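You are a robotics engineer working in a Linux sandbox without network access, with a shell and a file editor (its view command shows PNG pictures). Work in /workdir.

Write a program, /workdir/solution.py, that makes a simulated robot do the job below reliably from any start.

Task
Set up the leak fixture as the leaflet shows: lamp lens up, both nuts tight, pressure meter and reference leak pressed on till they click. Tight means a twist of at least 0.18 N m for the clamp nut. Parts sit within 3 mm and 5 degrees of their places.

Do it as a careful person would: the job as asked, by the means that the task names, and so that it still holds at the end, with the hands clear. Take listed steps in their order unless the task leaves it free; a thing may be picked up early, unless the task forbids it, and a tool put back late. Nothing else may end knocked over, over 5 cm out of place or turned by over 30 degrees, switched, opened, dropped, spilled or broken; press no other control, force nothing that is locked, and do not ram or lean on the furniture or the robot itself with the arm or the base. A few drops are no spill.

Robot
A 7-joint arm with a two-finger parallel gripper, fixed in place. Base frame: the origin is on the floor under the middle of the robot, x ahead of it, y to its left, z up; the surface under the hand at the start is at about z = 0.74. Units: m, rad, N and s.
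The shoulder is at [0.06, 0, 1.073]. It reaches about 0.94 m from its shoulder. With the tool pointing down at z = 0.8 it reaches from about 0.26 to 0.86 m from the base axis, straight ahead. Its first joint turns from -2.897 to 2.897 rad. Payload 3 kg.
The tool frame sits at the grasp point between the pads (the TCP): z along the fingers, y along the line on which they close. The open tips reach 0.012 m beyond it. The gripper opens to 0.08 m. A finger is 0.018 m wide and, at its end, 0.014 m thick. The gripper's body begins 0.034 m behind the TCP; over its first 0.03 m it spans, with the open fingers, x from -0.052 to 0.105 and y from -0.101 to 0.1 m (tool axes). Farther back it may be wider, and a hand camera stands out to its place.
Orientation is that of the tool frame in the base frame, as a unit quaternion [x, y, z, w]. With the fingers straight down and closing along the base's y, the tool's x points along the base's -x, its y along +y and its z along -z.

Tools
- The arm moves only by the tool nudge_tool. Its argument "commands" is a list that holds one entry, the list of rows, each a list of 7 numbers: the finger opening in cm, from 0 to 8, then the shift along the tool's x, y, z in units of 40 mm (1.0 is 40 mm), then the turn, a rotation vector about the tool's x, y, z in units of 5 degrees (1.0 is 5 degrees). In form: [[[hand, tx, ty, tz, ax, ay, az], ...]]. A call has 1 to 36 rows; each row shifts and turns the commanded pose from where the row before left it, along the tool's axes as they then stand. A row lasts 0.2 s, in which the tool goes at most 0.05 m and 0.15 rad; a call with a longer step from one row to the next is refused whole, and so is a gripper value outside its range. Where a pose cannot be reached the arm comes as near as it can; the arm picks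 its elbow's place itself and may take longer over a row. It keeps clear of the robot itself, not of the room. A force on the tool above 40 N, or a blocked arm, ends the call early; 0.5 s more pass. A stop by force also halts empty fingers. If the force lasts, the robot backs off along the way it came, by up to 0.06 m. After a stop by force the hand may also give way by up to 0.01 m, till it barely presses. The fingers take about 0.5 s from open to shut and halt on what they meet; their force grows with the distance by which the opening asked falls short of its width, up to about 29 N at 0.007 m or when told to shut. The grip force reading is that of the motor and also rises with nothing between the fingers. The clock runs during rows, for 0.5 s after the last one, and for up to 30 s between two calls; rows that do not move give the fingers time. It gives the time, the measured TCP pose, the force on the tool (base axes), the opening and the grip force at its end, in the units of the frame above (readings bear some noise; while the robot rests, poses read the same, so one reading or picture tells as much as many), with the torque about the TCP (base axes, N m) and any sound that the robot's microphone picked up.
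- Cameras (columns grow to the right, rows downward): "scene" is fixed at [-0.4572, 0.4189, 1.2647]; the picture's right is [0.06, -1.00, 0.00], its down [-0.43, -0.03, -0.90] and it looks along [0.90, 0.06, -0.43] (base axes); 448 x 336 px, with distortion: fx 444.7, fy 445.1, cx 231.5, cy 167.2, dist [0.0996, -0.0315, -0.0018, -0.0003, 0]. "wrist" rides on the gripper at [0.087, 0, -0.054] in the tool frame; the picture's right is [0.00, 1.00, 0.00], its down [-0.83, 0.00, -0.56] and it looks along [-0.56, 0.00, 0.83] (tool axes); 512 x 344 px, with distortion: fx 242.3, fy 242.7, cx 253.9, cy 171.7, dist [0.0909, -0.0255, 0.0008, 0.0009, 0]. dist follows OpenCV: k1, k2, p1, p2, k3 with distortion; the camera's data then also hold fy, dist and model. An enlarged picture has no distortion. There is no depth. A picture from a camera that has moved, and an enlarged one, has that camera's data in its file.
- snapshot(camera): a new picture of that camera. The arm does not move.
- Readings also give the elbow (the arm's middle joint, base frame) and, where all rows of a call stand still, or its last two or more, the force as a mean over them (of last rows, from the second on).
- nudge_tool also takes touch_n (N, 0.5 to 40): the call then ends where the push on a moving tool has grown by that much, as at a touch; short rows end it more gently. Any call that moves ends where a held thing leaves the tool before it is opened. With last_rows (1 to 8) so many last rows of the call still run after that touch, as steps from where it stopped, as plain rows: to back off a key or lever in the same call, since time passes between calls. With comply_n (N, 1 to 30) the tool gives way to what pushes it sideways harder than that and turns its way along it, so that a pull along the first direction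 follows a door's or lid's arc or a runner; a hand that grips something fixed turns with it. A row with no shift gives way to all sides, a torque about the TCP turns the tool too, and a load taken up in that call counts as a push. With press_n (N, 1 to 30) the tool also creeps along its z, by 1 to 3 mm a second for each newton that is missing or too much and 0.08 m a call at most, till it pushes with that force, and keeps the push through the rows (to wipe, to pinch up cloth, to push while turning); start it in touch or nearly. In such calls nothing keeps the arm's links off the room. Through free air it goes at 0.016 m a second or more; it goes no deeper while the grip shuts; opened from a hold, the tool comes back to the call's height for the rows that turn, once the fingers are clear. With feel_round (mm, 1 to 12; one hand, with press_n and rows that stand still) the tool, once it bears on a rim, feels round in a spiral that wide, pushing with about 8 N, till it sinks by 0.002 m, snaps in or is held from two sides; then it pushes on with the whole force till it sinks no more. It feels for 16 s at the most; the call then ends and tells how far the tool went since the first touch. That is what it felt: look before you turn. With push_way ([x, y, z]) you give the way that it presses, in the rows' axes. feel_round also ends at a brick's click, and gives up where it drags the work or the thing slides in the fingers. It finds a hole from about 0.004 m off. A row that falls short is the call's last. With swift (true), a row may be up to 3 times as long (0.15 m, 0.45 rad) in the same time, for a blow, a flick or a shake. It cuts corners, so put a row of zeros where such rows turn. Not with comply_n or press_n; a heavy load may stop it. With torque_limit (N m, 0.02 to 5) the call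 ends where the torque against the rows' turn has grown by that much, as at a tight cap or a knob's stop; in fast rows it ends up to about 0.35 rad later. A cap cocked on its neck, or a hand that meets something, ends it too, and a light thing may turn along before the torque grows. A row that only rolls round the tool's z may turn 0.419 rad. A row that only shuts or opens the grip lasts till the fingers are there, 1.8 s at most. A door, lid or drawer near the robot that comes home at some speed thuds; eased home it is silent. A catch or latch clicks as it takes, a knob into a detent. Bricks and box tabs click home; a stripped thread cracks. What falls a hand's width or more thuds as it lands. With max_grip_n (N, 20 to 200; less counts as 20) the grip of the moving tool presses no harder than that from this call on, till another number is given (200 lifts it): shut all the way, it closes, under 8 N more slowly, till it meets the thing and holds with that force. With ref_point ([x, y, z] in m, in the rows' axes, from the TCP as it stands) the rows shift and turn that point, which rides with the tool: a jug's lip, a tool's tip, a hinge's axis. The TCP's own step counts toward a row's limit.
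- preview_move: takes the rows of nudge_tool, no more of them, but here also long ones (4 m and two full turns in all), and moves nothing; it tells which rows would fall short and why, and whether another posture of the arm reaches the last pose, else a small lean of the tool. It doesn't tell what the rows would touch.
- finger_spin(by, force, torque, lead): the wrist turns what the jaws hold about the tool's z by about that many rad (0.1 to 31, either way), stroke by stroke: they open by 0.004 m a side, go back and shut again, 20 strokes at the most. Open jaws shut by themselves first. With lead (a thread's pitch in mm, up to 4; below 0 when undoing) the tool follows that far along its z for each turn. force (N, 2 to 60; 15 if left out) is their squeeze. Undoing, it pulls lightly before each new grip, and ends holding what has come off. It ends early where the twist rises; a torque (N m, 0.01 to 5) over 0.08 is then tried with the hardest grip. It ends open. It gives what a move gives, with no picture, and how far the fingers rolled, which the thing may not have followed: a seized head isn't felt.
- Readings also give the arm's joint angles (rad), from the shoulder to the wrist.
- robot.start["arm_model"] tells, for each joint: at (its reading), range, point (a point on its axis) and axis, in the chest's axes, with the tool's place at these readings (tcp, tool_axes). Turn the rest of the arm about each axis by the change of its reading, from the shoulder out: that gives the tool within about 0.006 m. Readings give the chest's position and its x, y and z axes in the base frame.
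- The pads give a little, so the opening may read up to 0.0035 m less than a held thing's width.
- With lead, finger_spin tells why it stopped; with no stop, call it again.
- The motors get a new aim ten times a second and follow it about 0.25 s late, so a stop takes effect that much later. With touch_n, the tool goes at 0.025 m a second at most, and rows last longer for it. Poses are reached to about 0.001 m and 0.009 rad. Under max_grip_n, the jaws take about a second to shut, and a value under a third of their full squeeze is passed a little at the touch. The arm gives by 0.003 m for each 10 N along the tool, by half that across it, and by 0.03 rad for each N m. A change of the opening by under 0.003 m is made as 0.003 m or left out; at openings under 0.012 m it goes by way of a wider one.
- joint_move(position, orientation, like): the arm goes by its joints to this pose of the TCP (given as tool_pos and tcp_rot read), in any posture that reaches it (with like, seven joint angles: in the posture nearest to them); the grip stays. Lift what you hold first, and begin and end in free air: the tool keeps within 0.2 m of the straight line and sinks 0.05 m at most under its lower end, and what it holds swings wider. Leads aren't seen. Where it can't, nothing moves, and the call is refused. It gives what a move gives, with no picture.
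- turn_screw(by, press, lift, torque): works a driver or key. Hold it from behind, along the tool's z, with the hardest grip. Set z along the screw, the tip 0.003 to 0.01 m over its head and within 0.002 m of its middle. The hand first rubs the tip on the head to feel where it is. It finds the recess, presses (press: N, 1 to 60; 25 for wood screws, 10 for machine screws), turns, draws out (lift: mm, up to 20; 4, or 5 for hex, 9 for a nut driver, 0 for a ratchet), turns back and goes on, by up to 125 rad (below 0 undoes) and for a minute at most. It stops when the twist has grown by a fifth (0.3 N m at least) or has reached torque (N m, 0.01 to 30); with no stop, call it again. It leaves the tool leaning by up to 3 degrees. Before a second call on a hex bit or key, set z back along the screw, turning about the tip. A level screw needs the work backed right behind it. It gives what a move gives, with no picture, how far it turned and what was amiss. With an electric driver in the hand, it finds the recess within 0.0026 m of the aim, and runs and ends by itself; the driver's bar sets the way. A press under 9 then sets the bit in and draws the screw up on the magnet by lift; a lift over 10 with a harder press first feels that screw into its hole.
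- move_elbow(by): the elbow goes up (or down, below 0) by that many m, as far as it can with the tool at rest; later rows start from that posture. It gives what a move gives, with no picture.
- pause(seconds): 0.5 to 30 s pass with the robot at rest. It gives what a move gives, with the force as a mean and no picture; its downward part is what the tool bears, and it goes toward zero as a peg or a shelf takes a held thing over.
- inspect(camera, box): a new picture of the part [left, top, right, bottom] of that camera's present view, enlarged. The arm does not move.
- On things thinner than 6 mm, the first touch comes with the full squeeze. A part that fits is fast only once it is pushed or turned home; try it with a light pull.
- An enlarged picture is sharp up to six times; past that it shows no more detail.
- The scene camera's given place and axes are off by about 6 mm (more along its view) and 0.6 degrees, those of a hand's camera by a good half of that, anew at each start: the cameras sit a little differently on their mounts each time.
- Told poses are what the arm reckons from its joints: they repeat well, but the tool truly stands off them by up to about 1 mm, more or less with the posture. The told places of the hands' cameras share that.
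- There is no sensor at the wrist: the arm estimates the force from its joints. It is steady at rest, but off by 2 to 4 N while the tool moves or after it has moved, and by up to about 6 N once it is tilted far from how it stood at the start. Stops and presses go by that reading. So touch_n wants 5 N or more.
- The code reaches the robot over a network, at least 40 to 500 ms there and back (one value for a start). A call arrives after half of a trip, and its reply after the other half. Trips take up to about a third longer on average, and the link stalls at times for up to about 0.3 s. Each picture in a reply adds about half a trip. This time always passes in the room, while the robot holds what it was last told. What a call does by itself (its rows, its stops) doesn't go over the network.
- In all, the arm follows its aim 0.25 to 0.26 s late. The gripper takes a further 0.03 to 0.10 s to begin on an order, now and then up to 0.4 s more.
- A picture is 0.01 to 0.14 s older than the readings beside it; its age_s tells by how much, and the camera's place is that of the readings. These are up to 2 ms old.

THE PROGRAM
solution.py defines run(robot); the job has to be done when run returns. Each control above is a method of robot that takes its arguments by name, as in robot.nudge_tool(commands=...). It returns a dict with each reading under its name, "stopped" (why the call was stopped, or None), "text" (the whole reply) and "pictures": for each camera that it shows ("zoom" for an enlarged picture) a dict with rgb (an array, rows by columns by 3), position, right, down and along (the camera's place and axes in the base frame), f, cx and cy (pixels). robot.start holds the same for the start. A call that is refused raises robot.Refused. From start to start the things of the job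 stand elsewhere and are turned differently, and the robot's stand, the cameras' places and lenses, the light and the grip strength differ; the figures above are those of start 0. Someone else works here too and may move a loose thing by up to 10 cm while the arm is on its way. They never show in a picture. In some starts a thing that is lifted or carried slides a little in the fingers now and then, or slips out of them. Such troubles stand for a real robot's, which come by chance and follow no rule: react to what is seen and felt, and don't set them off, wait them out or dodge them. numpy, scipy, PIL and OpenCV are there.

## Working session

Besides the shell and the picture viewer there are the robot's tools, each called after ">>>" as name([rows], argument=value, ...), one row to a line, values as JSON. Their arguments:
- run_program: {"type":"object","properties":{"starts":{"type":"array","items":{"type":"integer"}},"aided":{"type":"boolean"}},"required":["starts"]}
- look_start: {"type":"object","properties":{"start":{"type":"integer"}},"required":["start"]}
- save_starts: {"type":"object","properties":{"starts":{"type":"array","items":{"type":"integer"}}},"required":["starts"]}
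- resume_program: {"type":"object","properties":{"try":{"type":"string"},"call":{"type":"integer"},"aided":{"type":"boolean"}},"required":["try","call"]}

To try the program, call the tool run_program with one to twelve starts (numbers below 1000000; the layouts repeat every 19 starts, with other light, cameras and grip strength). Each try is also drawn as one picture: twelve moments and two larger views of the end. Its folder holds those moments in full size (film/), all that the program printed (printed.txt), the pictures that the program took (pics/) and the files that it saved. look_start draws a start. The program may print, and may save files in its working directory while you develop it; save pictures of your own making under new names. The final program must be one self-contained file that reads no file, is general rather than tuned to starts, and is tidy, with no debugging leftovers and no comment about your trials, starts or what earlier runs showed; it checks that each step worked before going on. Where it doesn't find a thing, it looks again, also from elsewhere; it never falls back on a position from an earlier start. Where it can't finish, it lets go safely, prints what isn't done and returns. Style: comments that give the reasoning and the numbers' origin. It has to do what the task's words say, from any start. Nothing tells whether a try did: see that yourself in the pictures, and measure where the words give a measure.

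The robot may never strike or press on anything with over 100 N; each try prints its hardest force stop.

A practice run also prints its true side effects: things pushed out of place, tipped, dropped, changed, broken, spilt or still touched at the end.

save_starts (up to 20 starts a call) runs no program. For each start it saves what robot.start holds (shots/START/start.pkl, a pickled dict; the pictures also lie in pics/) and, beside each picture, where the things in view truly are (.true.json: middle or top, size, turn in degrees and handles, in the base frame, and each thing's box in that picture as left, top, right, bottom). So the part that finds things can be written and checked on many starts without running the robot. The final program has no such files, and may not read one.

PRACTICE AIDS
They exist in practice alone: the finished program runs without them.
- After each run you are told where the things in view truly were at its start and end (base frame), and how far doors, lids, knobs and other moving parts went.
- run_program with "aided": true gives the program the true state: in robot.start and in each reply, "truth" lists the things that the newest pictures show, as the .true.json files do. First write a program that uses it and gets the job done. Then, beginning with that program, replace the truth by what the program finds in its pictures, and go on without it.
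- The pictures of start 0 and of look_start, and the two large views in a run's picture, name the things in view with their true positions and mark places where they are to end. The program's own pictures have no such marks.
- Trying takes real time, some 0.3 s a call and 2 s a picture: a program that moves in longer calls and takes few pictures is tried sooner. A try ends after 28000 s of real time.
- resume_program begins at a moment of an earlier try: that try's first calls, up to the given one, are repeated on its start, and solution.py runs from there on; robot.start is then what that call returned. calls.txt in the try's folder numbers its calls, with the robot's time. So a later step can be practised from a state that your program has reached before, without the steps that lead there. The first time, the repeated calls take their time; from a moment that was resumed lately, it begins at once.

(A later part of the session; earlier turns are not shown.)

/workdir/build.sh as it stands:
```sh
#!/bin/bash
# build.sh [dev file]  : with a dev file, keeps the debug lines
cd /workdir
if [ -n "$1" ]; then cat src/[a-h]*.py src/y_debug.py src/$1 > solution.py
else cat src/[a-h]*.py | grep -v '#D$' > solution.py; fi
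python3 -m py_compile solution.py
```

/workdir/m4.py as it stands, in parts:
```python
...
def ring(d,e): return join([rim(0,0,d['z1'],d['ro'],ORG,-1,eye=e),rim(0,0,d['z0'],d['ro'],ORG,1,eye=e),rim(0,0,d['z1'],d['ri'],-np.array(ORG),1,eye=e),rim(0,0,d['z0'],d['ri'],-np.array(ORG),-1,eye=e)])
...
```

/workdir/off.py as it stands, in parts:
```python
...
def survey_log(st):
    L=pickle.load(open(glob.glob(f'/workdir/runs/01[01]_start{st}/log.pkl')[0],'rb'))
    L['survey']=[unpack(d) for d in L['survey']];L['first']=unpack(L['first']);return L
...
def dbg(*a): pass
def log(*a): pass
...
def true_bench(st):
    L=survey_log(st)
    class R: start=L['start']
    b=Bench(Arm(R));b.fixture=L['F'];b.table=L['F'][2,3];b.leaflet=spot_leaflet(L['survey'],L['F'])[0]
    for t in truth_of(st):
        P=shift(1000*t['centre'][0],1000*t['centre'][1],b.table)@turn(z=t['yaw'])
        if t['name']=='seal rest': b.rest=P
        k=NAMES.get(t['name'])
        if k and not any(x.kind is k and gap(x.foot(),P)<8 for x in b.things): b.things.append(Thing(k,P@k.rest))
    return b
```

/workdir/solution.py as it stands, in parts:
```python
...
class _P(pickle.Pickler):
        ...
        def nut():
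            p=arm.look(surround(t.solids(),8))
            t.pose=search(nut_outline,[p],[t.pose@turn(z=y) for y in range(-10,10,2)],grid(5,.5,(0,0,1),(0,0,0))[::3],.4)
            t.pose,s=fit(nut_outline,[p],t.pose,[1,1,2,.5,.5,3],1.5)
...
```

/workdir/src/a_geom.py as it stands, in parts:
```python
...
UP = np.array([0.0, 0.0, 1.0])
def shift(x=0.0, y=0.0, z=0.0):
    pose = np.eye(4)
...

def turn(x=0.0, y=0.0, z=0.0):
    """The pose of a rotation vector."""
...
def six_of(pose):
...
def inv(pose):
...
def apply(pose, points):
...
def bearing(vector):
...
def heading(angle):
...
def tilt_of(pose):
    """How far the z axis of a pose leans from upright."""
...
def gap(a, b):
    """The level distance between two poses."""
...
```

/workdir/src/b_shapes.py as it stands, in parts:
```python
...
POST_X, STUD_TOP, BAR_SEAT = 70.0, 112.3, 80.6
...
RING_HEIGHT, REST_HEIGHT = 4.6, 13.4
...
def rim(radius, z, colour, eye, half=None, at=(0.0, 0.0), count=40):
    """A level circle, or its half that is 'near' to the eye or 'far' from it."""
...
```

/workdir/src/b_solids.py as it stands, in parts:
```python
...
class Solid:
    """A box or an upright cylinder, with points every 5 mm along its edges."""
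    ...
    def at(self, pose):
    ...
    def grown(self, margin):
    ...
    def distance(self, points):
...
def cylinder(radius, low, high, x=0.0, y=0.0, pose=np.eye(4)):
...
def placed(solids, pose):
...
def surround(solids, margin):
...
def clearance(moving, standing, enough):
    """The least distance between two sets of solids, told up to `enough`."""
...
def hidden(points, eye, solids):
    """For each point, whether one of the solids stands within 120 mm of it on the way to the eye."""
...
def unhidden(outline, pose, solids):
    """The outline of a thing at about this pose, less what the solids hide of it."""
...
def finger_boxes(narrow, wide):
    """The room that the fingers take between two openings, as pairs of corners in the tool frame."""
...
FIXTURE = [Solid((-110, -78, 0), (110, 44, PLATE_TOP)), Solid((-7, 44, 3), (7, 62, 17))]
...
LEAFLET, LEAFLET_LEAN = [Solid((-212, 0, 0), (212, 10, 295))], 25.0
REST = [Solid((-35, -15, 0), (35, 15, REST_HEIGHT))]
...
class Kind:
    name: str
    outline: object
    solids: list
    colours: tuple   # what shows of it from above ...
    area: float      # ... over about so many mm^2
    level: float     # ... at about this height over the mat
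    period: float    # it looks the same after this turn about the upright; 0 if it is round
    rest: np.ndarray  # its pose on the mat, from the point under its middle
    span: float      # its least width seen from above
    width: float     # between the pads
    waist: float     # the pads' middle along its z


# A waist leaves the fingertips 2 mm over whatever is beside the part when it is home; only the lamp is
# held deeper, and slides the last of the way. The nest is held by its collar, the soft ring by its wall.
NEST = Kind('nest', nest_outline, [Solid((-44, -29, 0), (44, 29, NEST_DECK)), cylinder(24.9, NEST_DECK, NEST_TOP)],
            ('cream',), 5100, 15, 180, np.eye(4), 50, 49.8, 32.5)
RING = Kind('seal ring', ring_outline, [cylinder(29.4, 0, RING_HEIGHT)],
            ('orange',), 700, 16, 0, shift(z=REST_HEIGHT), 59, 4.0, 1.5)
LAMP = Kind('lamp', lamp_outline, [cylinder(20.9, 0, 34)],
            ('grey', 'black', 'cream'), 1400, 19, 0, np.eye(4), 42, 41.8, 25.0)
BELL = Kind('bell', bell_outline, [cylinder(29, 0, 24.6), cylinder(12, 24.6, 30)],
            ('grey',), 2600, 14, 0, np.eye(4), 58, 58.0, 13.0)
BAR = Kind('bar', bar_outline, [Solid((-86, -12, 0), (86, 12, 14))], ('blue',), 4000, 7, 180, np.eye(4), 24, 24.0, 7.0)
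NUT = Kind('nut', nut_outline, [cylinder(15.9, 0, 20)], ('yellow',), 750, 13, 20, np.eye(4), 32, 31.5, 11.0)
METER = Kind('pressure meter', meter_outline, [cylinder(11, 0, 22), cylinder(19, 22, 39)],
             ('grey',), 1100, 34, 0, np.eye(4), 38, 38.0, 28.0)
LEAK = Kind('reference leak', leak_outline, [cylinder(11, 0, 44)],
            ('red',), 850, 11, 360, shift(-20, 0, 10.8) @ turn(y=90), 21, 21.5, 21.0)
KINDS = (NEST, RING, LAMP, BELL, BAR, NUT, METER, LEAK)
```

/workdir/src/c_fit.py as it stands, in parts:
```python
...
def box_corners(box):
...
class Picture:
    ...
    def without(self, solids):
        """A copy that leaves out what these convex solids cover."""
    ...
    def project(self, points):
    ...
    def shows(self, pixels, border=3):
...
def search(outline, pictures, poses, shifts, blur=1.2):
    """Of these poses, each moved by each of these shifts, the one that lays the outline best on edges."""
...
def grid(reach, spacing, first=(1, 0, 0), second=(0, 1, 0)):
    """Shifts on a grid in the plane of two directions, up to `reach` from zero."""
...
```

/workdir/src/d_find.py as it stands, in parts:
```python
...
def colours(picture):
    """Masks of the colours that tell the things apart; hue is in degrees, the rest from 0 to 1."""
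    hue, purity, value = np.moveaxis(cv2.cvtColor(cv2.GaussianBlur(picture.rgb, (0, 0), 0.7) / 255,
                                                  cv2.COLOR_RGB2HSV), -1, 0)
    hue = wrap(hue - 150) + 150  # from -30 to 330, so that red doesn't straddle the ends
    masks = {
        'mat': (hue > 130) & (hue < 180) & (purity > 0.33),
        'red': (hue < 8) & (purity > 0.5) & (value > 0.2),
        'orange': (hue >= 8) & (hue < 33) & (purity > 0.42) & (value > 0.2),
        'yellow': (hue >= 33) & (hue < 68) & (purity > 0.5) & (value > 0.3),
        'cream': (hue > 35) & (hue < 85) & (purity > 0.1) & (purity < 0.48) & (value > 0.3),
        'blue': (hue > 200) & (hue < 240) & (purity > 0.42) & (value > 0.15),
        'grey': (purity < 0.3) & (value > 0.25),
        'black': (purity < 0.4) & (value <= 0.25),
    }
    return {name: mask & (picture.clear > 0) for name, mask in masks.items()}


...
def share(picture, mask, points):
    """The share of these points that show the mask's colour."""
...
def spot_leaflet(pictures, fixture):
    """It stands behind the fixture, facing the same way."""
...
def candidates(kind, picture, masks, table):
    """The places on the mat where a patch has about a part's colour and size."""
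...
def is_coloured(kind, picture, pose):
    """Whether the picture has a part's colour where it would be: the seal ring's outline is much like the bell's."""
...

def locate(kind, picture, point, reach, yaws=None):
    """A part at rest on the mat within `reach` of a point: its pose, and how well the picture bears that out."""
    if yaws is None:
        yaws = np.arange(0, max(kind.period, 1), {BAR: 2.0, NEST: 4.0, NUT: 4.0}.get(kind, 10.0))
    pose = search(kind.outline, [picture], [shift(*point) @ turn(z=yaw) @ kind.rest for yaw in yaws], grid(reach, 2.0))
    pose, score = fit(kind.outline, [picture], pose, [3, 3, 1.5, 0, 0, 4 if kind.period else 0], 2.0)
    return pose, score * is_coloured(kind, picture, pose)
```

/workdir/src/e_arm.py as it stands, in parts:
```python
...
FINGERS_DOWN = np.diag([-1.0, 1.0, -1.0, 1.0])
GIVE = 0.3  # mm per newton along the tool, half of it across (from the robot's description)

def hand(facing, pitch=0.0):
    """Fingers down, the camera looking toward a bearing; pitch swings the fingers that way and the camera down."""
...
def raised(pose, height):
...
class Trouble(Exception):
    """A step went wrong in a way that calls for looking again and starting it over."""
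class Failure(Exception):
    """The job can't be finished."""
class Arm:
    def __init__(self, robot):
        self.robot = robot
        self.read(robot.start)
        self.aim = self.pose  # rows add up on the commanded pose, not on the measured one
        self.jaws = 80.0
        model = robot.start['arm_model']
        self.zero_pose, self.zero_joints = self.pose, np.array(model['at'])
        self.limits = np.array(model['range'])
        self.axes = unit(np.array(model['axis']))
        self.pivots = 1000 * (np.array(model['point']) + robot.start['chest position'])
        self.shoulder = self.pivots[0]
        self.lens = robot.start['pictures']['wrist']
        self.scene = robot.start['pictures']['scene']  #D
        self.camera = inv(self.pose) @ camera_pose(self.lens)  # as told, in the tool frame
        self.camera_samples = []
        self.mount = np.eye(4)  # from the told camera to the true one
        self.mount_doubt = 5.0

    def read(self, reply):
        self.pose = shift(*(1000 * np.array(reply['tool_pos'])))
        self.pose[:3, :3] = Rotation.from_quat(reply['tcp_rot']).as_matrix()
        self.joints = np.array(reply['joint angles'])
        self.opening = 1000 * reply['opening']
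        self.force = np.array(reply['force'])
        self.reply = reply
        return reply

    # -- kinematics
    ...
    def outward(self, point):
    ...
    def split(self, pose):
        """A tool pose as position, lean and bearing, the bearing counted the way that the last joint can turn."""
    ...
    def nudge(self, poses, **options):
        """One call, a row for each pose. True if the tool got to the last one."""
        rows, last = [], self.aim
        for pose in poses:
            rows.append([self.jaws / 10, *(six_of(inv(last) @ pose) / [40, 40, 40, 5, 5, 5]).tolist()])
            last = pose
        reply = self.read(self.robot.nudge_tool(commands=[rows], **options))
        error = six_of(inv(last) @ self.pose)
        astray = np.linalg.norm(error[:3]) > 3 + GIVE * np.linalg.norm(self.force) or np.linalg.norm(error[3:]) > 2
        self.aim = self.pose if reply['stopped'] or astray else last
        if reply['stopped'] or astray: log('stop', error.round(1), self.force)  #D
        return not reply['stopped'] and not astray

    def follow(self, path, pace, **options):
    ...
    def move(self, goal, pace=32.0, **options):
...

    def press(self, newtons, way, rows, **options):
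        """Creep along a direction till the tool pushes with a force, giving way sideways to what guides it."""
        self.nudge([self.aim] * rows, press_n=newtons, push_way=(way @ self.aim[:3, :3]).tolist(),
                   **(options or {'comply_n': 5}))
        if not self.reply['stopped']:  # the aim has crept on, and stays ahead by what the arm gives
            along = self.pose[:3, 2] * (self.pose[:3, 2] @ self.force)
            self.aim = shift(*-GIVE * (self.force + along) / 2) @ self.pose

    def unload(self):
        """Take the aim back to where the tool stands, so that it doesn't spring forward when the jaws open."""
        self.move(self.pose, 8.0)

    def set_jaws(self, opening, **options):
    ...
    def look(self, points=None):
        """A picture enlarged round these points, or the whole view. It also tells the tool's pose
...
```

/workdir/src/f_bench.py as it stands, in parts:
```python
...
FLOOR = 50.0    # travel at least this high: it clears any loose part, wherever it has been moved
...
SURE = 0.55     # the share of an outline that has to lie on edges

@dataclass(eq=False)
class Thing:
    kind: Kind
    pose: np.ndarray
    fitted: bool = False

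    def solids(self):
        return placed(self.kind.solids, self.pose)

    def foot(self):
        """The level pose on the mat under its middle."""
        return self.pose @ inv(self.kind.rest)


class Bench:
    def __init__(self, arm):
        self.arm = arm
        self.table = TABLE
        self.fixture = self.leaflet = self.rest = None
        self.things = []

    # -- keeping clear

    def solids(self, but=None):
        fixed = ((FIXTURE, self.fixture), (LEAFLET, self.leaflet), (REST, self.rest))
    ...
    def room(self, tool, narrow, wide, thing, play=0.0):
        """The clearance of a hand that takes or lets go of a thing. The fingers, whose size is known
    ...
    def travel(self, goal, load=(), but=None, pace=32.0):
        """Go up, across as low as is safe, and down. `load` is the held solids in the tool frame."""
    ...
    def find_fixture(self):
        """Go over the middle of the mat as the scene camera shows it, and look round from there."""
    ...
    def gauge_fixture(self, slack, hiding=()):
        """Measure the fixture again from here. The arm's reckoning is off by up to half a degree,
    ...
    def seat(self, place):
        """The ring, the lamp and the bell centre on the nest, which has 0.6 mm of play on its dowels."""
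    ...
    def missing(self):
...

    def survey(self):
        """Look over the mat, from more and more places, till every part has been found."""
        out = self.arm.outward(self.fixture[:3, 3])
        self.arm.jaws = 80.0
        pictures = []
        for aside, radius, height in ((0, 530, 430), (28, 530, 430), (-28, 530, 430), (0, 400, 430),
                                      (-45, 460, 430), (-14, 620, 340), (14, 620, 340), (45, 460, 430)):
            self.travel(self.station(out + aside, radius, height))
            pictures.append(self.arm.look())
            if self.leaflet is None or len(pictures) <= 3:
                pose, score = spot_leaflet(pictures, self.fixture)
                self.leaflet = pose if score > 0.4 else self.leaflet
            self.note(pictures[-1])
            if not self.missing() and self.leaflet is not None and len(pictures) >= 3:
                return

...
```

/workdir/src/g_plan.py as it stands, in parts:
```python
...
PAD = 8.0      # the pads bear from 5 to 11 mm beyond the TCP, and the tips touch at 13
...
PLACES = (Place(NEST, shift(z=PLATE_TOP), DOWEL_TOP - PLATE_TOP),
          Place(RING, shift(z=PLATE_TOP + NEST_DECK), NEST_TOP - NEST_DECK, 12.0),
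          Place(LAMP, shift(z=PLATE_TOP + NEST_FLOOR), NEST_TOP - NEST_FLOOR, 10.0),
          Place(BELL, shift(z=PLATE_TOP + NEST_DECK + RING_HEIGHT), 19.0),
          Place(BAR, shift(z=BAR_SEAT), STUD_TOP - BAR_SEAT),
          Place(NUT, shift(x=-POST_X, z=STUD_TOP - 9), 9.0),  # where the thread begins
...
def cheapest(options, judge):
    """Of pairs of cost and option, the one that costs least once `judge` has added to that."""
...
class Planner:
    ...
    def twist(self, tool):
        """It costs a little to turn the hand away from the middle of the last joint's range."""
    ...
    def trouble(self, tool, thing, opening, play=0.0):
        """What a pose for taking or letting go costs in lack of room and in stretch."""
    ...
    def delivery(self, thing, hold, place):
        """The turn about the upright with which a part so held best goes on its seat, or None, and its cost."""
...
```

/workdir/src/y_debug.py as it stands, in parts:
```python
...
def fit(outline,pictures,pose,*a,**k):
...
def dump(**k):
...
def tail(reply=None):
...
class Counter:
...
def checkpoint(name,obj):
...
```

```bash
cd /workdir; python3 - <<'E'
s=open('src/d_find.py').read()
s=s.replace("""        'cream':""","""        'brass': (hue >= 25) & (hue < 95) & (purity > 0.4) & (value > 0.12),
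        'cream':""")
a=s.index("def locate(")
s=s[:a]+'''def tip_ahead(picture, foot):
    """The leak's ends have one outline. Brass shows at its tip, unless that points away from the camera."""
    poses = [foot @ turn(z=yaw) @ LEAK.rests[0] for yaw in (0, 180)]
    tip = np.vstack([cylinder(radius, 41, 44).points() for radius in (2, 4, 5.5)])
    brass = [share(picture, colours(picture)['brass'], apply(pose, tip)) for pose in poses]
    away = [np.linalg.norm(apply(pose, tip[0]) - picture.camera[:3, 3]) for pose in poses]
    log('brass', np.round(brass, 2))  #D
    return poses[np.argmax(brass if max(brass) > 0.08 else away)]


def locate(kind, rest, picture, point, reach, yaws=None):
    """A part that rests this way within `reach` of a point on the mat: its pose, and how well the picture bears that out."""
    if yaws is None:
        yaws = np.arange(0, np.clip(kind.period, 1, 180), {BAR: 2.0, NEST: 4.0, NUT: 4.0}.get(kind, 10.0))
    pose = search(kind.outline, [picture], [shift(*point) @ turn(z=yaw) @ rest for yaw in yaws], grid(reach, 2.0))
    if kind is LEAK:
        pose = tip_ahead(picture, pose @ inv(rest))
    pose, score = fit(kind.outline, [picture], pose, [3, 3, 1.5, 0, 0, 4 if kind.period else 0], 2.0)
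    return pose, score * is_coloured(kind, picture, pose)
'''
open('src/d_find.py','w').write(s)

s=open('src/b_solids.py').read()
s=s.replace("    rest: np.ndarray  # its pose on the mat, from the point under its middle","    rests: tuple     # the poses in which it may be found, from the point on the mat under its middle")
s=s.replace("180, np.eye(4),","180, (UPRIGHT,),").replace("0, np.eye(4),","0, (UPRIGHT,),").replace("0, shift(z=REST_HEIGHT),","0, (shift(z=REST_HEIGHT), UPRIGHT),").replace("360, shift(-20, 0, 10.8) @ turn(y=90),","360, (shift(-20, 0, 10.8) @ turn(y=90),),")
s=s.replace("# A waist leaves","UPRIGHT = np.eye(4)\n# A waist leaves")
open('src/b_solids.py','w').write(s)
s=open('off.py').read()
s=s.replace("Thing(k,P@k.rest)","Thing(k,P@k.rests[0],k.rests[0])")
open('off.py','w').write(s)

s=open('src/f_bench.py').read()
a=s.index("@dataclass");b=s.index("class Bench")
s=s[:a]+'''@dataclass(eq=False)
class Thing:
    kind: Kind
    pose: np.ndarray
    rest: np.ndarray  # how it rests on the mat; None in the hand and on the fixture
    fitted: bool = False

    def solids(self):
        return placed(self.kind.solids, self.pose)

    def middle(self):
        return self.solids()[0].pose[:3, 3]


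'''+s[b:]
s=s.replace("""        self.things = []

""","""        self.things = []
        self.views = []       # whole views from above, to tell where the mat is bare
        self.last_seen = None  # where a part was when it went missing

""",1)
a=s.index("    def survey(")
s=s[:a]+'''    def forget(self, thing):
        self.things.remove(thing)
        self.last_seen = thing.middle()

    def survey(self, wanted):
        """Look over the mat, from more and more places, till these kinds of part have been found."""
        arm = self.arm
        out = arm.outward(self.fixture[:3, 3])
        stations = [(out + aside, radius, height) for aside, radius, height in (
            (0, 530, 430), (28, 530, 430), (-28, 530, 430), (0, 400, 430),
            (-45, 460, 430), (-14, 620, 340), (14, 620, 340), (45, 460, 430))]
        if self.last_seen is not None:  # the camera looks 22 degrees outward
            stations.insert(0, (arm.outward(self.last_seen), np.clip(arm.radius(self.last_seen) - 130, 380, 620), 340))
        arm.jaws = 80.0
        for station in stations:
            self.travel(self.station(*station))
            self.views.append(arm.look())
            if self.leaflet is None or len(self.views) <= 3:
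                pose, score = spot_leaflet(self.views, self.fixture)
                self.leaflet = pose if score > 0.4 else self.leaflet
            self.note(self.views[-1])
            if not set(wanted) & set(self.missing()) and self.leaflet is not None and len(self.views) >= 3:
                return

    def loose(self, kind):
        """The parts of a kind that are still to be fitted."""
        if kind in self.missing():
            self.survey([kind])
        things = [thing for thing in self.things if thing.kind is kind and not thing.fitted]
        if not things:
            raise Failure(f'the {kind.name} was not found')
        return things

    def note(self, wide):
        """Enlarge each patch of a whole view that no known thing explains, and see which part it is."""
        hiding = placed(FIXTURE, self.fixture) + ([] if self.leaflet is None else placed(LEAFLET, self.leaflet))
        hiding += [solid for thing in self.things if thing.rest is None for solid in thing.solids()]
        wide = wide.without([solid.grown(2) for solid in hiding])
        masks = colours(wide)
        for kind in KINDS:
            for point in candidates(kind, wide, masks, self.table):
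                others = [solid for thing in self.things if thing.kind is not kind for solid in thing.solids()]
                others += [] if self.rest is None or kind is RING else placed(REST, self.rest)
                known = (any(solid.distance((point + kind.level * UP)[None]) < 6 for solid in others)
                         or any(t.kind is kind and np.linalg.norm((t.middle() - point)[:2]) < 9 for t in self.things))
                around = point + [(kind.span / 2 + 22) * heading(way) for way in range(0, 360, 20)]
                if not known and share(wide, masks['mat'], around) > 0.25 and self.arm.radius(point) < 1000:
                    self.identify(kind, point, hiding)

    def identify(self, kind, point, hiding):
        size = max(solid.half.max() for solid in kind.solids) + 28
        picture = self.arm.look(point + box_corners([[-size, -size, 0], [size, size, 35]]))
        picture = picture.without([solid.grown(1) for solid in hiding if solid.distance(point[None]) < size])
        rivals = (LAMP, BELL, METER) if 'grey' in kind.colours else (kind,)
        found = [(*locate(rival, rest, picture, point, 18.0), rival, rest) for rival in rivals for rest in rival.rests]
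        pose, score, kind, rest = max(found, key=lambda entry: entry[1])
        log('identify', [(k.name, round(float(s), 2)) for _, s, k, _ in found], six_of(pose @ inv(rest)).round(1))  #D
        if score < SURE:
            return
        same = sorted((thing for thing in self.things if thing.kind is kind and thing.rest is not None),
                      key=lambda thing: gap(thing.pose, pose))
        if same and (kind not in self.missing() or gap(same[0].pose, pose) < 15):
            same[0].pose, same[0].rest = pose, rest
        elif kind in self.missing():
            self.things.append(Thing(kind, pose, rest))
        if kind is RING:
            self.gauge_rest(picture, pose)

    def gauge_rest(self, picture, ring):
        """The ring's rest, if that is what the ring lies on."""
        poses = [shift(*ring[:2, 3], ring[2, 3] - REST_HEIGHT) @ turn(z=yaw) for yaw in range(0, 180, 4)]
        if ring[2, 3] > self.table + REST_HEIGHT / 2:
            self.rest = search(rest_outline, [picture], poses, grid(3, 1.5))
            log('rest', six_of(self.rest).round(1))  #D

    def gauge(self, thing):
        """Measure a loose part from close by. If it isn't there any more, forget it and return False."""
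        kind, before = thing.kind, thing.pose
        picture = self.arm.look(surround(thing.solids(), 16))
        if thing.rest is None:
            thing.pose, score = self.refit(thing, picture, [thing.pose])
        else:
            points, eye = surround(thing.solids(), 0)[::7], picture.camera[:3, 3]
            picture = picture.without([s.grown(1) for s in self.solids(but=thing) if hidden(points, eye, [s]).any()])
            foot = thing.pose @ inv(thing.rest)
            yaws = bearing(foot[:3, 0]) + (np.arange(-10, 11, 2.0) if kind.period else np.zeros(1))
            found = [(*locate(kind, rest, picture, np.r_[foot[:2, 3], self.table], 14.0, yaws), rest) for rest in kind.rests]
            thing.pose, score, thing.rest = max(found, key=lambda entry: entry[1])
        dbg('gauge', kind.name, six_of(inv(before) @ thing.pose).round(1), round(score, 2))  #D
        if score < SURE:
            self.forget(thing)
        elif kind is RING and thing.rest is not None:
            self.gauge_rest(picture, thing.pose)
        return score >= SURE

    def refit(self, thing, picture, guesses):
        """The pose of a part on the fixture, from the best of some guesses, and its score."""
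        kind = thing.kind
        outline = unhidden(kind.outline, guesses[0], self.solids(but=thing))
        if kind is NUT:
            guesses = [search(outline, [picture], [guess @ turn(z=yaw) for yaw in range(-10, 10, 2)],
                              grid(5, 0.5, UP, 0 * UP), 0.4) for guess in guesses]
        return max((fit(outline, [picture], guess, [2, 2, 3, 2, 2, 2 if kind.period else 0]) for guess in guesses),
                   key=lambda entry: entry[1])

    def is_bare(self, points):
        """Whether a view from above has shown nothing but mat at these points."""
        return any(share(view, colours(view)['mat'], points) > 0.97 for view in self.views
                   if view.shows(view.project(points)).all())
'''
open('src/f_bench.py','w').write(s)

s=open('src/e_arm.py').read()
s=s.replace("""        self.reply = reply
        return reply
""","""        self.clicked |= any(line.startswith('heard') and ('snap' in line or 'click' in line)
                            for line in reply.get('text', '').splitlines())
        self.reply = reply
        return reply
""")
s=s.replace("""        self.robot = robot
""","""        self.robot = robot
        self.clicked = False
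""")
s=s.replace("""        return not reply['stopped'] and not astray
""","""        if 'left the tool' in (reply['stopped'] or ''):
            raise Trouble('the part slipped out of the fingers')
        return not reply['stopped'] and not astray
""")
a=s.index("    def press(");b=s.index("    def unload(")
s=s[:a]+'''    def press(self, newtons, distance):
        """Creep down by up to about this far till the tool pushes with a force, giving way sideways to what guides it."""
        for rows in (int(distance / 3) + 6, 8, 8):  # it goes some 3 mm a row
            self.nudge([self.aim] * rows, press_n=newtons, push_way=(-UP @ self.aim[:3, :3]).tolist(), comply_n=5)
            if not self.reply['stopped']:  # the aim has crept on, and stays ahead by what the arm gives
                along = self.pose[:3, 2] * (self.pose[:3, 2] @ self.force)
                self.aim = shift(*-GIVE * (self.force + along) / 2) @ self.pose
            if self.force[2] > 0.7 * newtons:
                return

    def spin(self, torque):
        """Screw on with the fingers, following the thread. Gives how far they rolled, and whether the torque was reached."""
        reply = self.read(self.robot.finger_spin(by=31, force=15, torque=torque, lead=PITCH))
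        self.aim, self.jaws = self.pose, self.opening
        return reply['fingers rolled'], 'rose to the torque' in (reply['stopped'] or '')

'''+s[b:]
s=s.replace("GIVE = 0.3 ","PITCH = 1.25  # of the M8 studs\nGIVE = 0.3 ")
open('src/e_arm.py','w').write(s)

s=open('src/g_plan.py').read()
s+='''
    def spare_spot(self, thing, hold, rest, place):
        """A pose on the bare mat in which the held part can be set down, and then taken as its place needs."""
        arm, bench, held = self.arm, self.bench, thing.pose
        size = max(solid.half.max() for solid in thing.kind.solids)
        disc = grid(size + 20, 10.0)
        out = arm.outward(bench.fixture[:3, 3])
        spots = [arm.shoulder * [1, 1, 0] + bench.table * UP + radius * heading(out + aside)
                 for radius in range(440, 701, 20) for aside in range(-40, 41, 3)]
        others = bench.solids(but=thing)
        spots = [spot for spot in spots if min(solid.distance(spot[None] + 10 * UP) for solid in others) > size + 45]
        # The way there is shorter, and lower, if it doesn't lead over the fixture.
        plate = placed(FIXTURE, bench.fixture)[0]
        spots.sort(key=lambda spot: np.linalg.norm(spot - held[:3, 3])
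                   + 200 * (plate.distance(np.linspace(spot, np.r_[held[:2, 3], spot[2]], 20)) < size))
        tried = []
        for spot in spots:
            if len(tried) > 12 or any(np.linalg.norm(spot - other) < 45 for other in tried) or not bench.is_bare(spot + disc):
                continue
            tried.append(spot)

            def judge(pose):
                cost = self.trouble(pose @ inv(hold), thing, thing.kind.width + 10, 4.0)
                if cost < np.inf and (thing.kind.period >= 180 or tilt_of(rest) > 45):
                    thing.pose = pose
                    cost += max(0.0, self.grip(thing, place)[1] - 25)
                    thing.pose = held
                return cost

            poses = [shift(*spot) @ turn(z=yaw) @ rest for yaw in range(0, 360, 30)]
            pose, cost = cheapest([(self.twist(pose @ inv(hold)), pose) for pose in poses], judge)
            if cost < 15:
                return pose
        raise Trouble(f'there is no room to set the {thing.kind.name} down')
'''
open('src/g_plan.py','w').write(s)
E
cat > src/h_job.py <<'E'


# ---------------------------------------------------------------------------
# Taking parts and putting them in place.
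# ---------------------------------------------------------------------------

HOVER = 60.0  # from this far above its grip, the camera sees a part whole, clear of the fingers
TIGHT = 0.3   # N m: well over the 0.18 asked for, and under the 0.45 at which the fingers slip
TRIES = 8


class Hands:
    def __init__(self, bench):
        self.bench, self.arm, self.planner = bench, bench.arm, Planner(bench)
        self.thing = self.hold = None  # what is in the fingers, and its pose in the tool frame
        self.rest = None               # how that lay on the mat

    def install(self, place):
        """Fit the part that belongs in a place, starting over whenever something goes wrong."""
        for _ in range(TRIES):
            try:
                if self.fetch(place):
                    return self.put_in(place)
            except (Trouble, self.arm.robot.Refused) as trouble:
                print(f'{place.kind.name}: {trouble}; trying again')
                self.recover(place)
        raise Failure(f'the {place.kind.name} could not be fitted')

    def recover(self, place):
        """Get the hand empty and into the clear."""
        arm = self.arm
        if self.thing is not None and arm.opening > self.thing.kind.width / 2:
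            try:
                return self.lay_aside(place)
            except (Trouble, arm.robot.Refused):
                if self.thing is not None and arm.opening > self.thing.kind.width / 2:
                    raise Failure(f'the {self.thing.kind.name} could not be set down')
        if self.thing is not None:
            self.thing.pose = arm.pose @ self.hold
            self.bench.forget(self.thing)
            self.thing = self.hold = None
        arm.move(raised(arm.pose, 50), 12.0)

    # -- taking

    def fetch(self, place):
        """Take a part for a place. Where it lies badly for that, lay it elsewhere instead and return False."""
        things = self.bench.loose(place.kind)
        for goal in (place, None):
            grip, cost, thing = min(((*self.planner.grip(thing, goal), thing) for thing in things), key=lambda plan: plan[1])
            if grip is not None:
                dbg('plan', thing.kind.name, goal is not None, grip.family, grip.skew, round(cost), 'r', round(self.arm.radius(thing.middle())))  #D
                self.take(thing, grip)
                if goal is None:
                    self.lay_aside(place)
                return goal is not None
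        raise Failure(f'the {place.kind.name} is out of reach')

    def take(self, thing, grip):
        arm, bench, kind = self.arm, self.bench, thing.kind
        planned, arm.jaws = thing.pose, grip.opening
        bench.travel(raised(grip.tool, HOVER))
        bench.note(arm.look())
        if not bench.gauge(thing):
            raise Trouble('it is not where it was')
        change = thing.pose @ inv(planned)
        if kind.period < 180 and tilt_of(planned) < 45:  # round, or as good as: keep the hand's bearing
            change = shift(*(thing.pose - planned)[:3, 3])
        tool = change @ grip.tool
        error = six_of(inv(grip.tool) @ tool)
        if (np.linalg.norm(error[:3]) > 15 or np.linalg.norm(error[3:]) > 12
                or bench.room(tool, kind.width, grip.opening, thing) < 4.5):
            raise Trouble('it has to be taken another way')
        closed = change @ grip.tool @ grip.hold  # where it will be once the jaws have shut
        if kind is RING:
            self.straddle(tool, closed, thing)
        else:
            self.descend(tool, thing)
        self.thing, self.rest, thing.rest = thing, thing.rest, None
        self.hold = inv(arm.pose) @ (closed if grip.skew or kind is RING else thing.pose)
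        arm.clicked = False
        arm.set_jaws(0, max_grip_n=20 if kind is RING else 200)
        dbg('closed', round(arm.opening, 1), arm.reply['grip_force'], arm.force)  #D
        if abs(arm.opening + 1 - kind.width) > 2.5:  # the pads give a little
            thing.rest, self.thing = self.rest, None
            arm.set_jaws(grip.opening)
            raise Trouble('the fingers did not shut on it')
        arm.move(raised(arm.aim, 12), 6.0)
        if not self.gauge_hold():
            raise Trouble('it sits badly in the fingers')

    def descend(self, tool, thing):
        """Come down round a part, and centre on it by a last look."""
        arm = self.arm
        arm.move(raised(tool, 26), 16.0)
        if not arm.move(tool, 4.0, touch_n=8) and arm.pose[2, 3] > tool[2, 3] + 2.5:
            raise Trouble('the fingers met something')
        hold = inv(tool) @ thing.pose
        picture = arm.look(surround(thing.solids(), 8))
        pose, score = fit(thing.kind.outline, [picture], thing.pose, [2, 2, 0.5, 0, 0, 2 if thing.kind.period else 0])
        log('close', six_of(inv(tool) @ pose @ inv(hold)).round(2), six_of(inv(tool) @ arm.pose).round(2), round(score, 2))  #D
        if score > SURE:
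            error = (tool - arm.pose + pose - thing.pose)[:3, 3] * [1, 1, 0]
            thing.pose = pose
            if abs(error @ tool[:3, 0]) > 1.2:
                arm.move(shift(*error) @ arm.aim)

    def straddle(self, tool, closed, ring):
        """Get a finger on each side of the ring's wall, draw that aside, and go deeper if there is room."""
        arm = self.arm
        start = shift(*(ring.pose - closed)[:3, 3]) @ tool
        lowest = min(Solid(*box).at(start).points()[:, 2].min() for box in finger_boxes(13, 13))
        above = max(0.0, ring.pose[2, 3] + 2.0 - lowest)
        arm.move(raised(start, above + 8), 12.0)
        arm.line_up(raised(start, above + 8), [1.5, 1.5, 1.0], 2)
        arm.move(raised(arm.aim, -8), 2.0, touch_n=6)
        arm.move(shift(*(tool - start)[:3, 3]) @ arm.aim, 4.0)
        arm.move(raised(arm.aim, -above), 1.5, touch_n=6)

    def gauge_hold(self):
        """Measure how the part sits in the fingers, where it may have slid and swung. False if that isn't clear."""
        arm, kind = self.arm, self.thing.kind
        picture = arm.look(surround(placed(kind.solids, arm.pose @ self.hold), 10))
        self.thing.pose = guess = arm.pose @ self.hold
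        pads = arm.pose @ shift(z=PAD)
        for swings, reach in (((0,), 1.5), (range(-20, 21, 4), 9.0)):
            spins = range(-10, 10, 2) if kind is NUT else (0,)
            poses = [pads @ turn(y=swing) @ inv(pads) @ guess @ turn(z=spin) for swing in swings for spin in spins]
            pose = search(kind.outline, [picture], poses, grid(reach, reach / 6, pads[:3, 0], pads[:3, 2]), reach / 8)
            about = shift(*pose[:3, 3]) @ turn(*six_of(pads)[3:]) if kind is RING else pads
            pose, score = fit(kind.outline, [picture], pose, [2, 2, 2, 2, 3, 2 if kind.period else 0], 3.0, about)
            log('hold', (inv(arm.pose) @ pose)[:3, 3].round(2), six_of(inv(pads) @ pose @ inv(guess) @ pads).round(2), round(score, 2), round(arm.opening, 1))  #D
            if score > 0.65:
                self.thing.pose, self.hold = pose, inv(arm.pose) @ pose
                return True
        dbg('hold unclear', round(score, 2))  #D
        return False

    # -- putting

    def carry(self, pose):
        self.bench.travel(pose @ inv(self.hold), placed(self.thing.kind.solids, self.hold), self.thing, 24.0)
        self.gauge_hold()

    def let_go(self):
        arm, thing = self.arm, self.thing
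        arm.unload()
        thing.pose = arm.pose @ self.hold
        self.thing = self.hold = None
        arm.set_jaws(thing.kind.width + 10)
        arm.move(raised(arm.aim, 45), 12.0)

    def lay_aside(self, place):
        """Set the held part down on the mat."""
        arm, bench, thing = self.arm, self.bench, self.thing
        rest = UPRIGHT if self.rest is None or thing.kind is RING else self.rest
        pose = self.planner.spare_spot(thing, self.hold, rest, place)
        self.carry(raised(pose, FLOOR))
        bench.note(arm.look())
        if clearance(placed(thing.kind.solids, pose), bench.solids(but=thing), 20.0) < 20:
            raise Trouble('something has come in the way')
        arm.move(raised(pose, 9) @ inv(self.hold), 12.0)
        arm.move(raised(pose, -4) @ inv(self.hold), 2.0, touch_n=6)
        self.let_go()
        thing.pose, thing.rest = pose, rest
        bench.gauge(thing)

    def put_in(self, place):
        """Carry the held part over its place, measure both again there, fit it, and see that it sits right."""
        bench, thing = self.bench, self.thing
        for _ in range(3):
            yaw = self.planner.delivery(thing, self.hold, place)[0]
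            if yaw is None:
                raise Trouble('it sits badly in the fingers')
            self.carry(raised(bench.seat(place) @ turn(z=yaw), place.lead + 14))
            bench.gauge_fixture([2, 2, 1.5, 0.3, 0.3, 0.4])
            home = bench.seat(place) @ turn(z=yaw)
            if self.hook(place, home) if thing.kind is RING else self.insert(place, home):
                break
        else:
            raise Trouble('it does not go home')
        self.let_go()
        if not self.check(thing, home) and not (thing.kind is RING and self.ease(thing, home)):
            raise Trouble('it does not sit right')
        thing.fitted = True
        return thing

    def line_up(self, pose, tolerance, tries):
        tool = pose @ inv(self.hold)
        self.arm.move(tool, 6.0)
        self.arm.line_up(tool, [tolerance, tolerance, 2.0], tries)

    def insert(self, place, home):
        """Press the part home along its guides, whose tapers lead it in from 1.5 to 2.5 mm off. True if it got there."""
        arm, clicks = self.arm, place.kind in (METER, LEAK)
        self.line_up(raised(home, place.lead + 2), 0.7, 4)
        log('free', arm.force)  #D
        arm.press(9 if place.kind is NUT else 12, place.lead + 2)
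        self.gauge_hold()
        entered = self.thing.pose[2, 3] < home[2, 3] + place.play + 3.5
        dbg('in', self.report(home), arm.force)  #D
        for newtons in (24, 30) if clicks and entered else ():  # the couplings click at 15 to 20 N
            if not arm.clicked:
                arm.press(newtons, 0)
                dbg('pressed', arm.force, arm.clicked)  #D
        return entered and (arm.clicked or not clicks)

    def hook(self, place, home):
        """The inner finger can't pass the collar's rim. So dip the ring's far side over the collar,
        come down till that finger touches the rim, and let the ring fall the rest of the way."""
        toward = turn(z=bearing(inv(self.hold)[:3, 3]))
        tilted = home @ toward @ shift(x=-0.2) @ turn(y=-7) @ inv(toward)
        self.line_up(raised(tilted, place.lead + 6), 0.5, 6)
        self.arm.move(raised(self.arm.aim, -8), 1.5, touch_n=6)
        return True

    def ease(self, ring, home):
        """A ring that hangs on the collar's rim falls into place when the fingers spread inside it."""
        return False

    def check(self, thing, home):
        """Measure a part that has been let go. True if it sits well within what the task allows."""
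        picture = self.arm.look(surround(placed(thing.kind.solids, home), 15))
        thing.pose, score = self.bench.refit(thing, picture, [home, thing.pose])
        dbg('PLACED', thing.kind.name, self.report(home, thing), round(score, 2))  #D
        if score < 0.45:
            self.bench.forget(thing)
            return False
        error = six_of(inv(home) @ thing.pose)
        if thing.kind is NUT:  # it goes down till its thread bites
            error[2] /= 2
        return np.linalg.norm(error[:3]) < 2.5 and tilt_of(inv(home) @ thing.pose) < 4

    def report(self, home, thing=None):  #D
        pose = (thing or self.thing).pose  #D
        facing = turn(z=self.arm.split(self.arm.pose)[6])  #D
        return np.r_[(pose - home)[:3, 3] @ facing[:3, :3], six_of(inv(facing) @ pose @ inv(home) @ facing)[3:]].round(1)  #D

    # -- screwing

    def tighten(self, nut):
        """Run a nut down with the fingers and tighten it. Gives how far they rolled, in radians."""
        arm, bench = self.arm, self.bench
        stud = np.array([np.sign(apply(inv(bench.fixture), nut.middle())[0]) * POST_X, 0, BAR_SEAT + 14.5])

        def grip():
            return shift(*apply(bench.fixture, stud)[:2], nut.pose[2, 3] + 19.5) @ hand(arm.outward(nut.middle()))

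        arm.jaws = 42.0
        bench.travel(raised(grip(), 32))
        bench.gauge_fixture([2, 2, 1.5, 0.3, 0.3, 0.4])
        total = 0.0
        for _ in range(6):  # the thread takes six turns, a call about three
            arm.move(grip(), 5.0)
            arm.line_up(grip(), [0.7, 0.7, 1.5], 3)
            rolled, tight = arm.spin(TIGHT)
            total += rolled
            nut.pose = raised(nut.pose, -rolled / (2 * np.pi) * PITCH)
            pose, score = bench.refit(nut, arm.look(surround(nut.solids(), 8)), [nut.pose])
            nut.pose = pose if score > SURE else nut.pose
            height = nut.pose[2, 3] - apply(bench.fixture, stud)[2]
            dbg('spun', rolled, tight, round(height, 1), round(score, 2), tail())  #D
            if tight:
                break
        arm.move(raised(arm.aim, 40), 12.0)
        if not tight or height > 1.5:
            raise Failure('a nut does not go down on the bar')
        return total
E
cat > src/z_dev.py <<'E'


def run(robot):
    robot=Counter(robot)
    try:
        arm = Arm(robot);bench = Bench(arm);hands = Hands(bench)
        bench.find_fixture();bench.survey(KINDS)
        steps(hands,0)
    finally: dump()
E
cat >> src/y_debug.py <<'E'
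def steps(hands,first,last=9):
    for k in range(first,last):
        checkpoint(str(k),hands)
        place=PLACES[k];t=hands.install(place)
        if place.kind is NUT:
            checkpoint(f'{k}s',hands)
            hands.tighten(t)
            if k==6: hands.tighten([n for n in hands.bench.things if n.kind is NUT and n is not t][0])
E
cat > t3.py <<'E'
exec(open('/workdir/off.py').read())
import cProfile,pstats
b=true_bench(2);pl=Planner(b);b.views=survey_log(2)['survey']
def f():
    for k in (0,1,2):
        place=PLACES[k];t=[t for t in b.things if t.kind is place.kind][0];g,c=pl.grip(t,place);t.pose=b.seat(place);t.fitted=True
    t=[t for t in b.things if t.kind is LEAK][0];g,c=pl.grip(t);print(six_of(inv(b.fixture)@pl.spare_spot(t,g.hold,t.rest,PLACES[8])@inv(t.rest)))
cProfile.run('f()','/tmp/prof');pstats.Stats('/tmp/prof').sort_stats('cumtime').print_stats(22)
E
python3 t3.py | cut -c1-140 | grep -v '^$'; ./build.sh z_dev.py
```

```text
Traceback (most recent call last):
  File "/workdir/t3.py", line 3, in <module>
    b=true_bench(2);pl=Planner(b);b.views=survey_log(2)['survey']
  File "<string>", line 38, in true_bench
  File "<string>", line 38, in <genexpr>
AttributeError: 'Thing' object has no attribute 'foot'
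```

```bash
cd /workdir; sed -i 's/gap(x.foot(),P)<8/gap(x.pose@inv(x.rest),P)<8/' off.py; python3 t3.py | cut -c1-140 | grep -v '^$'
```

```text
[228.10948624   3.63723621  -0.           0.           0.          44.776277  ]
Sat Dec 26 04:46:53 2026    /tmp/prof
         19161191 function calls (19161107 primitive calls) in 18.440 seconds
   Ordered by: cumulative time
   List reduced from 243 to 22 due to restriction <22>
   ncalls  tottime  percall  cumtime  percall filename:lineno(function)
        1    0.000    0.000   18.440   18.440 {built-in method builtins.exec}
        1    0.000    0.000   18.439   18.439 <string>:1(<module>)
        1    0.000    0.000   18.439   18.439 /workdir/t3.py:4(f)
        6    0.002    0.000   18.143    3.024 <string>:120(grip)
     83/5    0.006    0.000   17.837    3.567 <string>:43(cheapest)
      466    0.005    0.000   17.810    0.038 <string>:124(judge)
     1775    0.025    0.000   17.142    0.010 <string>:98(trouble)
       76    0.006    0.000   13.368    0.176 <string>:104(delivery)
     1329    0.015    0.000   13.125    0.010 <string>:109(judge)
        1    0.002    0.002    9.076    9.076 <string>:140(spare_spot)
        2    0.000    0.000    8.798    4.399 <string>:160(judge)
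      918    0.028    0.000    8.674    0.009 <string>:52(room)
     1775    1.278    0.001    8.443    0.005 <string>:99(posture)
     1942    0.796    0.000    6.668    0.003 <string>:56(clearance)
    78335    0.057    0.000    3.202    0.000 <string>:40(distance)
    80012    1.740    0.000    3.132    0.000 <string>:33(distances)
    29605    1.990    0.000    2.626    0.000 <string>:73(chain)
     3672    0.213    0.000    1.341    0.000 <string>:10(__init__)
   374611    1.089    0.000    1.089    0.000 {method 'reduce' of 'numpy.ufunc' objects}
```

```bash
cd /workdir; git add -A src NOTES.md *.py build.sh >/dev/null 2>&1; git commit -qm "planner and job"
```

```text
bash: git: command not found
```

>>> run_program(starts=[3,0])

```text
start 3: the program ran to its end; ended at 947 s after 346 calls; force stops 0; side effects: none; picture: runs/031_start3/film.png
truly, at the start (base frame, m): nylon nest middle [0.435, 0.562, 0.758], turned 105.0 degrees; seal ring middle [0.341, 0.476, 0.755], turned 159.0 degrees; deck lamp middle [0.638, 0.524, 0.757], turned 95.0 degrees; test bell middle [0.342, 0.7, 0.755], turned -1.0 degrees; clamp bar middle [0.448, 0.191, 0.747], turned -113.0 degrees; pressure meter middle [0.708, 0.251, 0.759], turned -64.0 degrees; reference leak middle [0.776, 0.021, 0.751], turned 136.0 degrees; clamp nut middle [0.695, 0.471, 0.75], turned -168.0 degrees; clamp nut middle [0.779, 0.228, 0.75], turned 172.0 degrees; seal rest middle [0.341, 0.476, 0.746], turned 69.0 degrees
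truly, at the end (base frame, m): nylon nest middle [0.612, 0.399, 0.778], turned 135.0 degrees; seal ring middle [0.612, 0.4, 0.788], turned 96.0 degrees; deck lamp middle [0.612, 0.4, 0.792], turned 82.0 degrees; test bell middle [0.613, 0.4, 0.806], turned -62.0 degrees; clamp bar middle [0.611, 0.4, 0.829], turned 135.0 degrees; pressure meter middle [0.518, 0.419, 0.788], turned 116.0 degrees; reference leak middle [0.631, 0.306, 0.79], turned -38.0 degrees; clamp nut middle [0.661, 0.35, 0.846], turned -4.0 degrees; clamp nut middle [0.562, 0.449, 0.846], turned 174.0 degrees; seal rest middle [0.341, 0.476, 0.746], turned 69.0 degrees; leaflet middle [0.811, 0.655, 0.873], turned -45.0 degrees
 245.6 gauge bar [-0.   0.1  0.1  0.   0.   0. ] 0.99
 255.7 closed 23.7 38.7 [ 1.5 -0.1  1. ]
 264.6 fixture [-0.91  0.43 -0.25  0.08  0.09  0.1 ] 0.82
 272.7 in [ 0.5  1.   0.9  1.2 -0.1 -0.1] [-2.9 -2.9 11.1]
 278.9 PLACED bar [-0.4  0.1  0.5 -0.  -0.3 -0.2] 0.91
 278.9 plan nut True (0, 0) 0 0 r 753
 284.6 gauge nut [ 1.1 -0.3  0.8  0.   0.  -0.3] 1.0
 293.8 closed 31.2 38.8 [1.2 0.  0.9]
 302.0 fixture [ 1.53 -0.31  0.08 -0.04 -0.16 -0.11] 0.96
 310.5 in [ 2.   0.1 -1.1  0.  -0.6 -0.2] [ 1.3 -0.2  9.1]
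 316.2 PLACED nut [ 1.   0.1 -0.1  0.  -0.4 -0. ] 1.0
 318.5 fixture [-0.04  0.19  0.08 -0.07 -0.06 -0.01] 0.96
 389.9 spun 17.802 False 3.8 1.0 fingers rolled: 17.802 | strokes: 7
 487.2 spun 17.977 False 0.2 0.98 fingers rolled: 17.977 | strokes: 7
 547.9 spun 2.356 True -0.3 1.0 fingers rolled: 2.356 | strokes: 4 | stopped: the twist at the wrist rose to the torque asked for
 550.8 plan nut True (0, 0) 0 10 r 788
 557.5 gauge nut [2.5 1.  0.5 0.  0.  0.1] 1.0
 565.5 closed 30.7 39.1 [ 0.6 -1.1  0.9]
 578.4 fixture [-0.21 -0.58  0.2   0.09 -0.03  0.08] 0.91
 587.4 in [ 1.7  0.1 -1.1  0.  -0.6 -1.7] [2.8 0.5 7.8]
 592.9 PLACED nut [ 0.7  0.1 -0.7  0.  -0.4 -1.5] 1.0
 595.2 fixture [-0.13 -0.04  0.11  0.11  0.01  0.01] 0.9
 668.7 spun 17.802 False 3.2 1.0 fingers rolled: 17.802 | strokes: 7
 765.6 spun 17.802 False -0.2 0.93 fingers rolled: 17.802 | strokes: 7
 823.2 spun 2.164 True -0.3 1.0 fingers rolled: 2.164 | strokes: 4 | stopped: the twist at the wrist rose to the torque asked for
 828.1 fixture [ 0.44  0.54 -0.69 -0.15  0.02 -0.1 ] 0.97
 846.8 spun 0.017 True -0.1 0.98 fingers rolled: 0.017 | strokes: 2 | stopped: the twist at the wrist rose to the torque asked for
 849.6 plan pressure meter True (-15, 0) 0 9 r 696
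 854.5 gauge pressure meter [-1.7  0.9  0.3  0.   0.   0. ] 0.97
 862.9 closed 37.0 39.3 [-0.3 -1.8  0.7]
 878.2 fixture [-0.54  1.53  0.34 -0.06 -0.03  0.04] 0.73
 886.9 in [-2.4 -0.3  3.   0.2  1.8  0.4] [-1.9 -4.1 12.3]
 889.8 pressed [-1.5 -4.4 23.9] True
 894.7 PLACED pressure meter [ 0.4 -0.6  0.8 -0.9 -0.3 -0. ] 0.8
 894.7 plan reference leak True (25, 180) 0 15 r 713
 907.8 gauge reference leak [ 0.1 -0.1 -0.1  0.  -0.  -0. ] 1.0
 918.8 closed 20.9 38.4 [0.3 0.2 1.7]
 927.8 hold unclear 0.44
 927.8 fixture [-1.25 -1.36  1.15  0.    0.32 -0.05] 0.91
 938.4 hold unclear 0.34
 938.4 in [0.7 0.2 1.8 0.1 0.2 0. ] [-3.2 -3.4 11.5]
 941.4 pressed [-2.3 -2.2 22.3] True
 946.3 PLACED reference leak [-0.3  0.2  1.   0.4  0.6 -0. ] 0.74

start 0: the program crashed; ended at 95 s after 85 calls; force stops 0; side effects: none; picture: runs/031_start0/film.png
truly, at the start (base frame, m): nylon nest middle [0.302, 0.602, 0.758], turned 61.0 degrees; seal ring middle [0.233, 0.748, 0.755], turned 157.0 degrees; deck lamp middle [0.132, 0.661, 0.757], turned 36.0 degrees; test bell middle [0.455, 0.704, 0.755], turned -133.0 degrees; clamp bar middle [0.805, 0.28, 0.747], turned 77.0 degrees; pressure meter middle [0.607, 0.147, 0.759], turned 138.0 degrees; reference leak middle [0.595, 0.336, 0.751], turned 59.0 degrees; clamp nut middle [0.644, 0.577, 0.75], turned 132.0 degrees; clamp nut middle [0.697, 0.521, 0.75], turned -71.0 degrees; seal rest middle [0.233, 0.748, 0.746], turned 67.0 degrees
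truly, at the end (base frame, m): nylon nest middle [0.506, 0.506, 0.778], turned -45.0 degrees; seal ring middle [0.233, 0.748, 0.755], turned 157.0 degrees; deck lamp middle [0.132, 0.661, 0.757], turned 36.0 degrees; test bell middle [0.455, 0.704, 0.755], turned -133.0 degrees; clamp bar middle [0.805, 0.28, 0.747], turned 77.0 degrees; pressure meter middle [0.607, 0.147, 0.759], turned 138.0 degrees; reference leak middle [0.595, 0.336, 0.751], turned 59.0 degrees; clamp nut middle [0.644, 0.577, 0.75], turned 132.0 degrees; clamp nut middle [0.697, 0.521, 0.75], turned -71.0 degrees; seal rest middle [0.233, 0.748, 0.746], turned 67.0 degrees; leaflet middle [0.669, 0.776, 0.873], turned -44.0 degrees; parts bin middle [0.35, 1.128, 0.79], turned -45.0 degrees
   3.5 fixture [-1.12  1.14 -1.83  0.    0.    0.09] 0.89
  19.1 plan nest True (0, 40) 0 2 r 649
  26.2 gauge nest [ 0.7 -1.8  0.4  0.   0.  -0.1] 0.96
  32.1 closed 49.5 29.0 [2.  0.9 2.4]
  40.6 fixture [ 2.47  1.85 -0.15 -0.01  0.34  0.12] 0.94
  45.0 in [ 0.3  0.3  0.6 -0.1  0.1  0. ] [-2.3  1.2 11.2]
  48.9 PLACED nest [ 0.2  0.4  0.5  0.  -0.1  0.1] 0.9
  48.9 plan seal ring True (-1, 0, 0, 12.0) 0.0 7 r 766
seal ring: the arm was stopped on its way; trying again
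  56.7 plan seal ring True (-1, 0, 0, 12.0) 0.0 7 r 766
  59.5 gauge seal ring [ 2.9  1.4 -1.6  0.   0.   0. ] 1.0
seal ring: it has to be taken another way; trying again
  61.8 plan seal ring True (1, 0, 0, 12.0) 0.0 10 r 768
  65.8 gauge seal ring [-0.   0.6 -0.6  0.   0.   0. ] 1.0
seal ring: it has to be taken another way; trying again
  67.9 plan seal ring True (-1, 0, 0, 12.0) 0.0 6 r 769
  70.6 gauge seal ring [ 0.2 -0.6  0.6  0.   0.   0. ] 0.99
seal ring: it has to be taken another way; trying again
  72.7 plan seal ring True (1, 0, 0, 12.0) 0.0 10 r 768
  76.8 gauge seal ring [ 0.1  0.7 -0.7  0.   0.   0. ] 1.0
seal ring: it has to be taken another way; trying again
  78.9 plan seal ring True (-1, 0, 0, 12.0) 0.0 6 r 769
  81.7 gauge seal ring [-0.2 -0.4  0.5  0.   0.   0. ] 0.98
seal ring: it has to be taken another way; trying again
  84.0 plan seal ring True (1, 0, 0, 12.0) 0.0 10 r 768
  88.0 gauge seal ring [-0.   0.3  0.   0.   0.   0. ] 1.0
seal ring: it has to be taken another way; trying again
  90.2 plan seal ring True (-1, 0, 0, 12.0) 0.0 6 r 769
  93.0 gauge seal ring [ 0.1 -0.5  0.1  0.   0.   0. ] 0.99
seal ring: it has to be taken another way; trying again
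Traceback (most recent call last):
  File "solution.py", line 1665, in run
    steps(hands,0)
    ~~~~~^^^^^^^^^
  File "solution.py", line 1653, in steps
    place=PLACES[k];t=hands.install(place)
                      ~~~~~~~~~~~~~^^^^^^^
  File "solution.py", line 1348, in install
    raise Failure(f'the {place.kind.name} could not be fitted')
<run_path>.Failure: the seal ring could not be fitted
```

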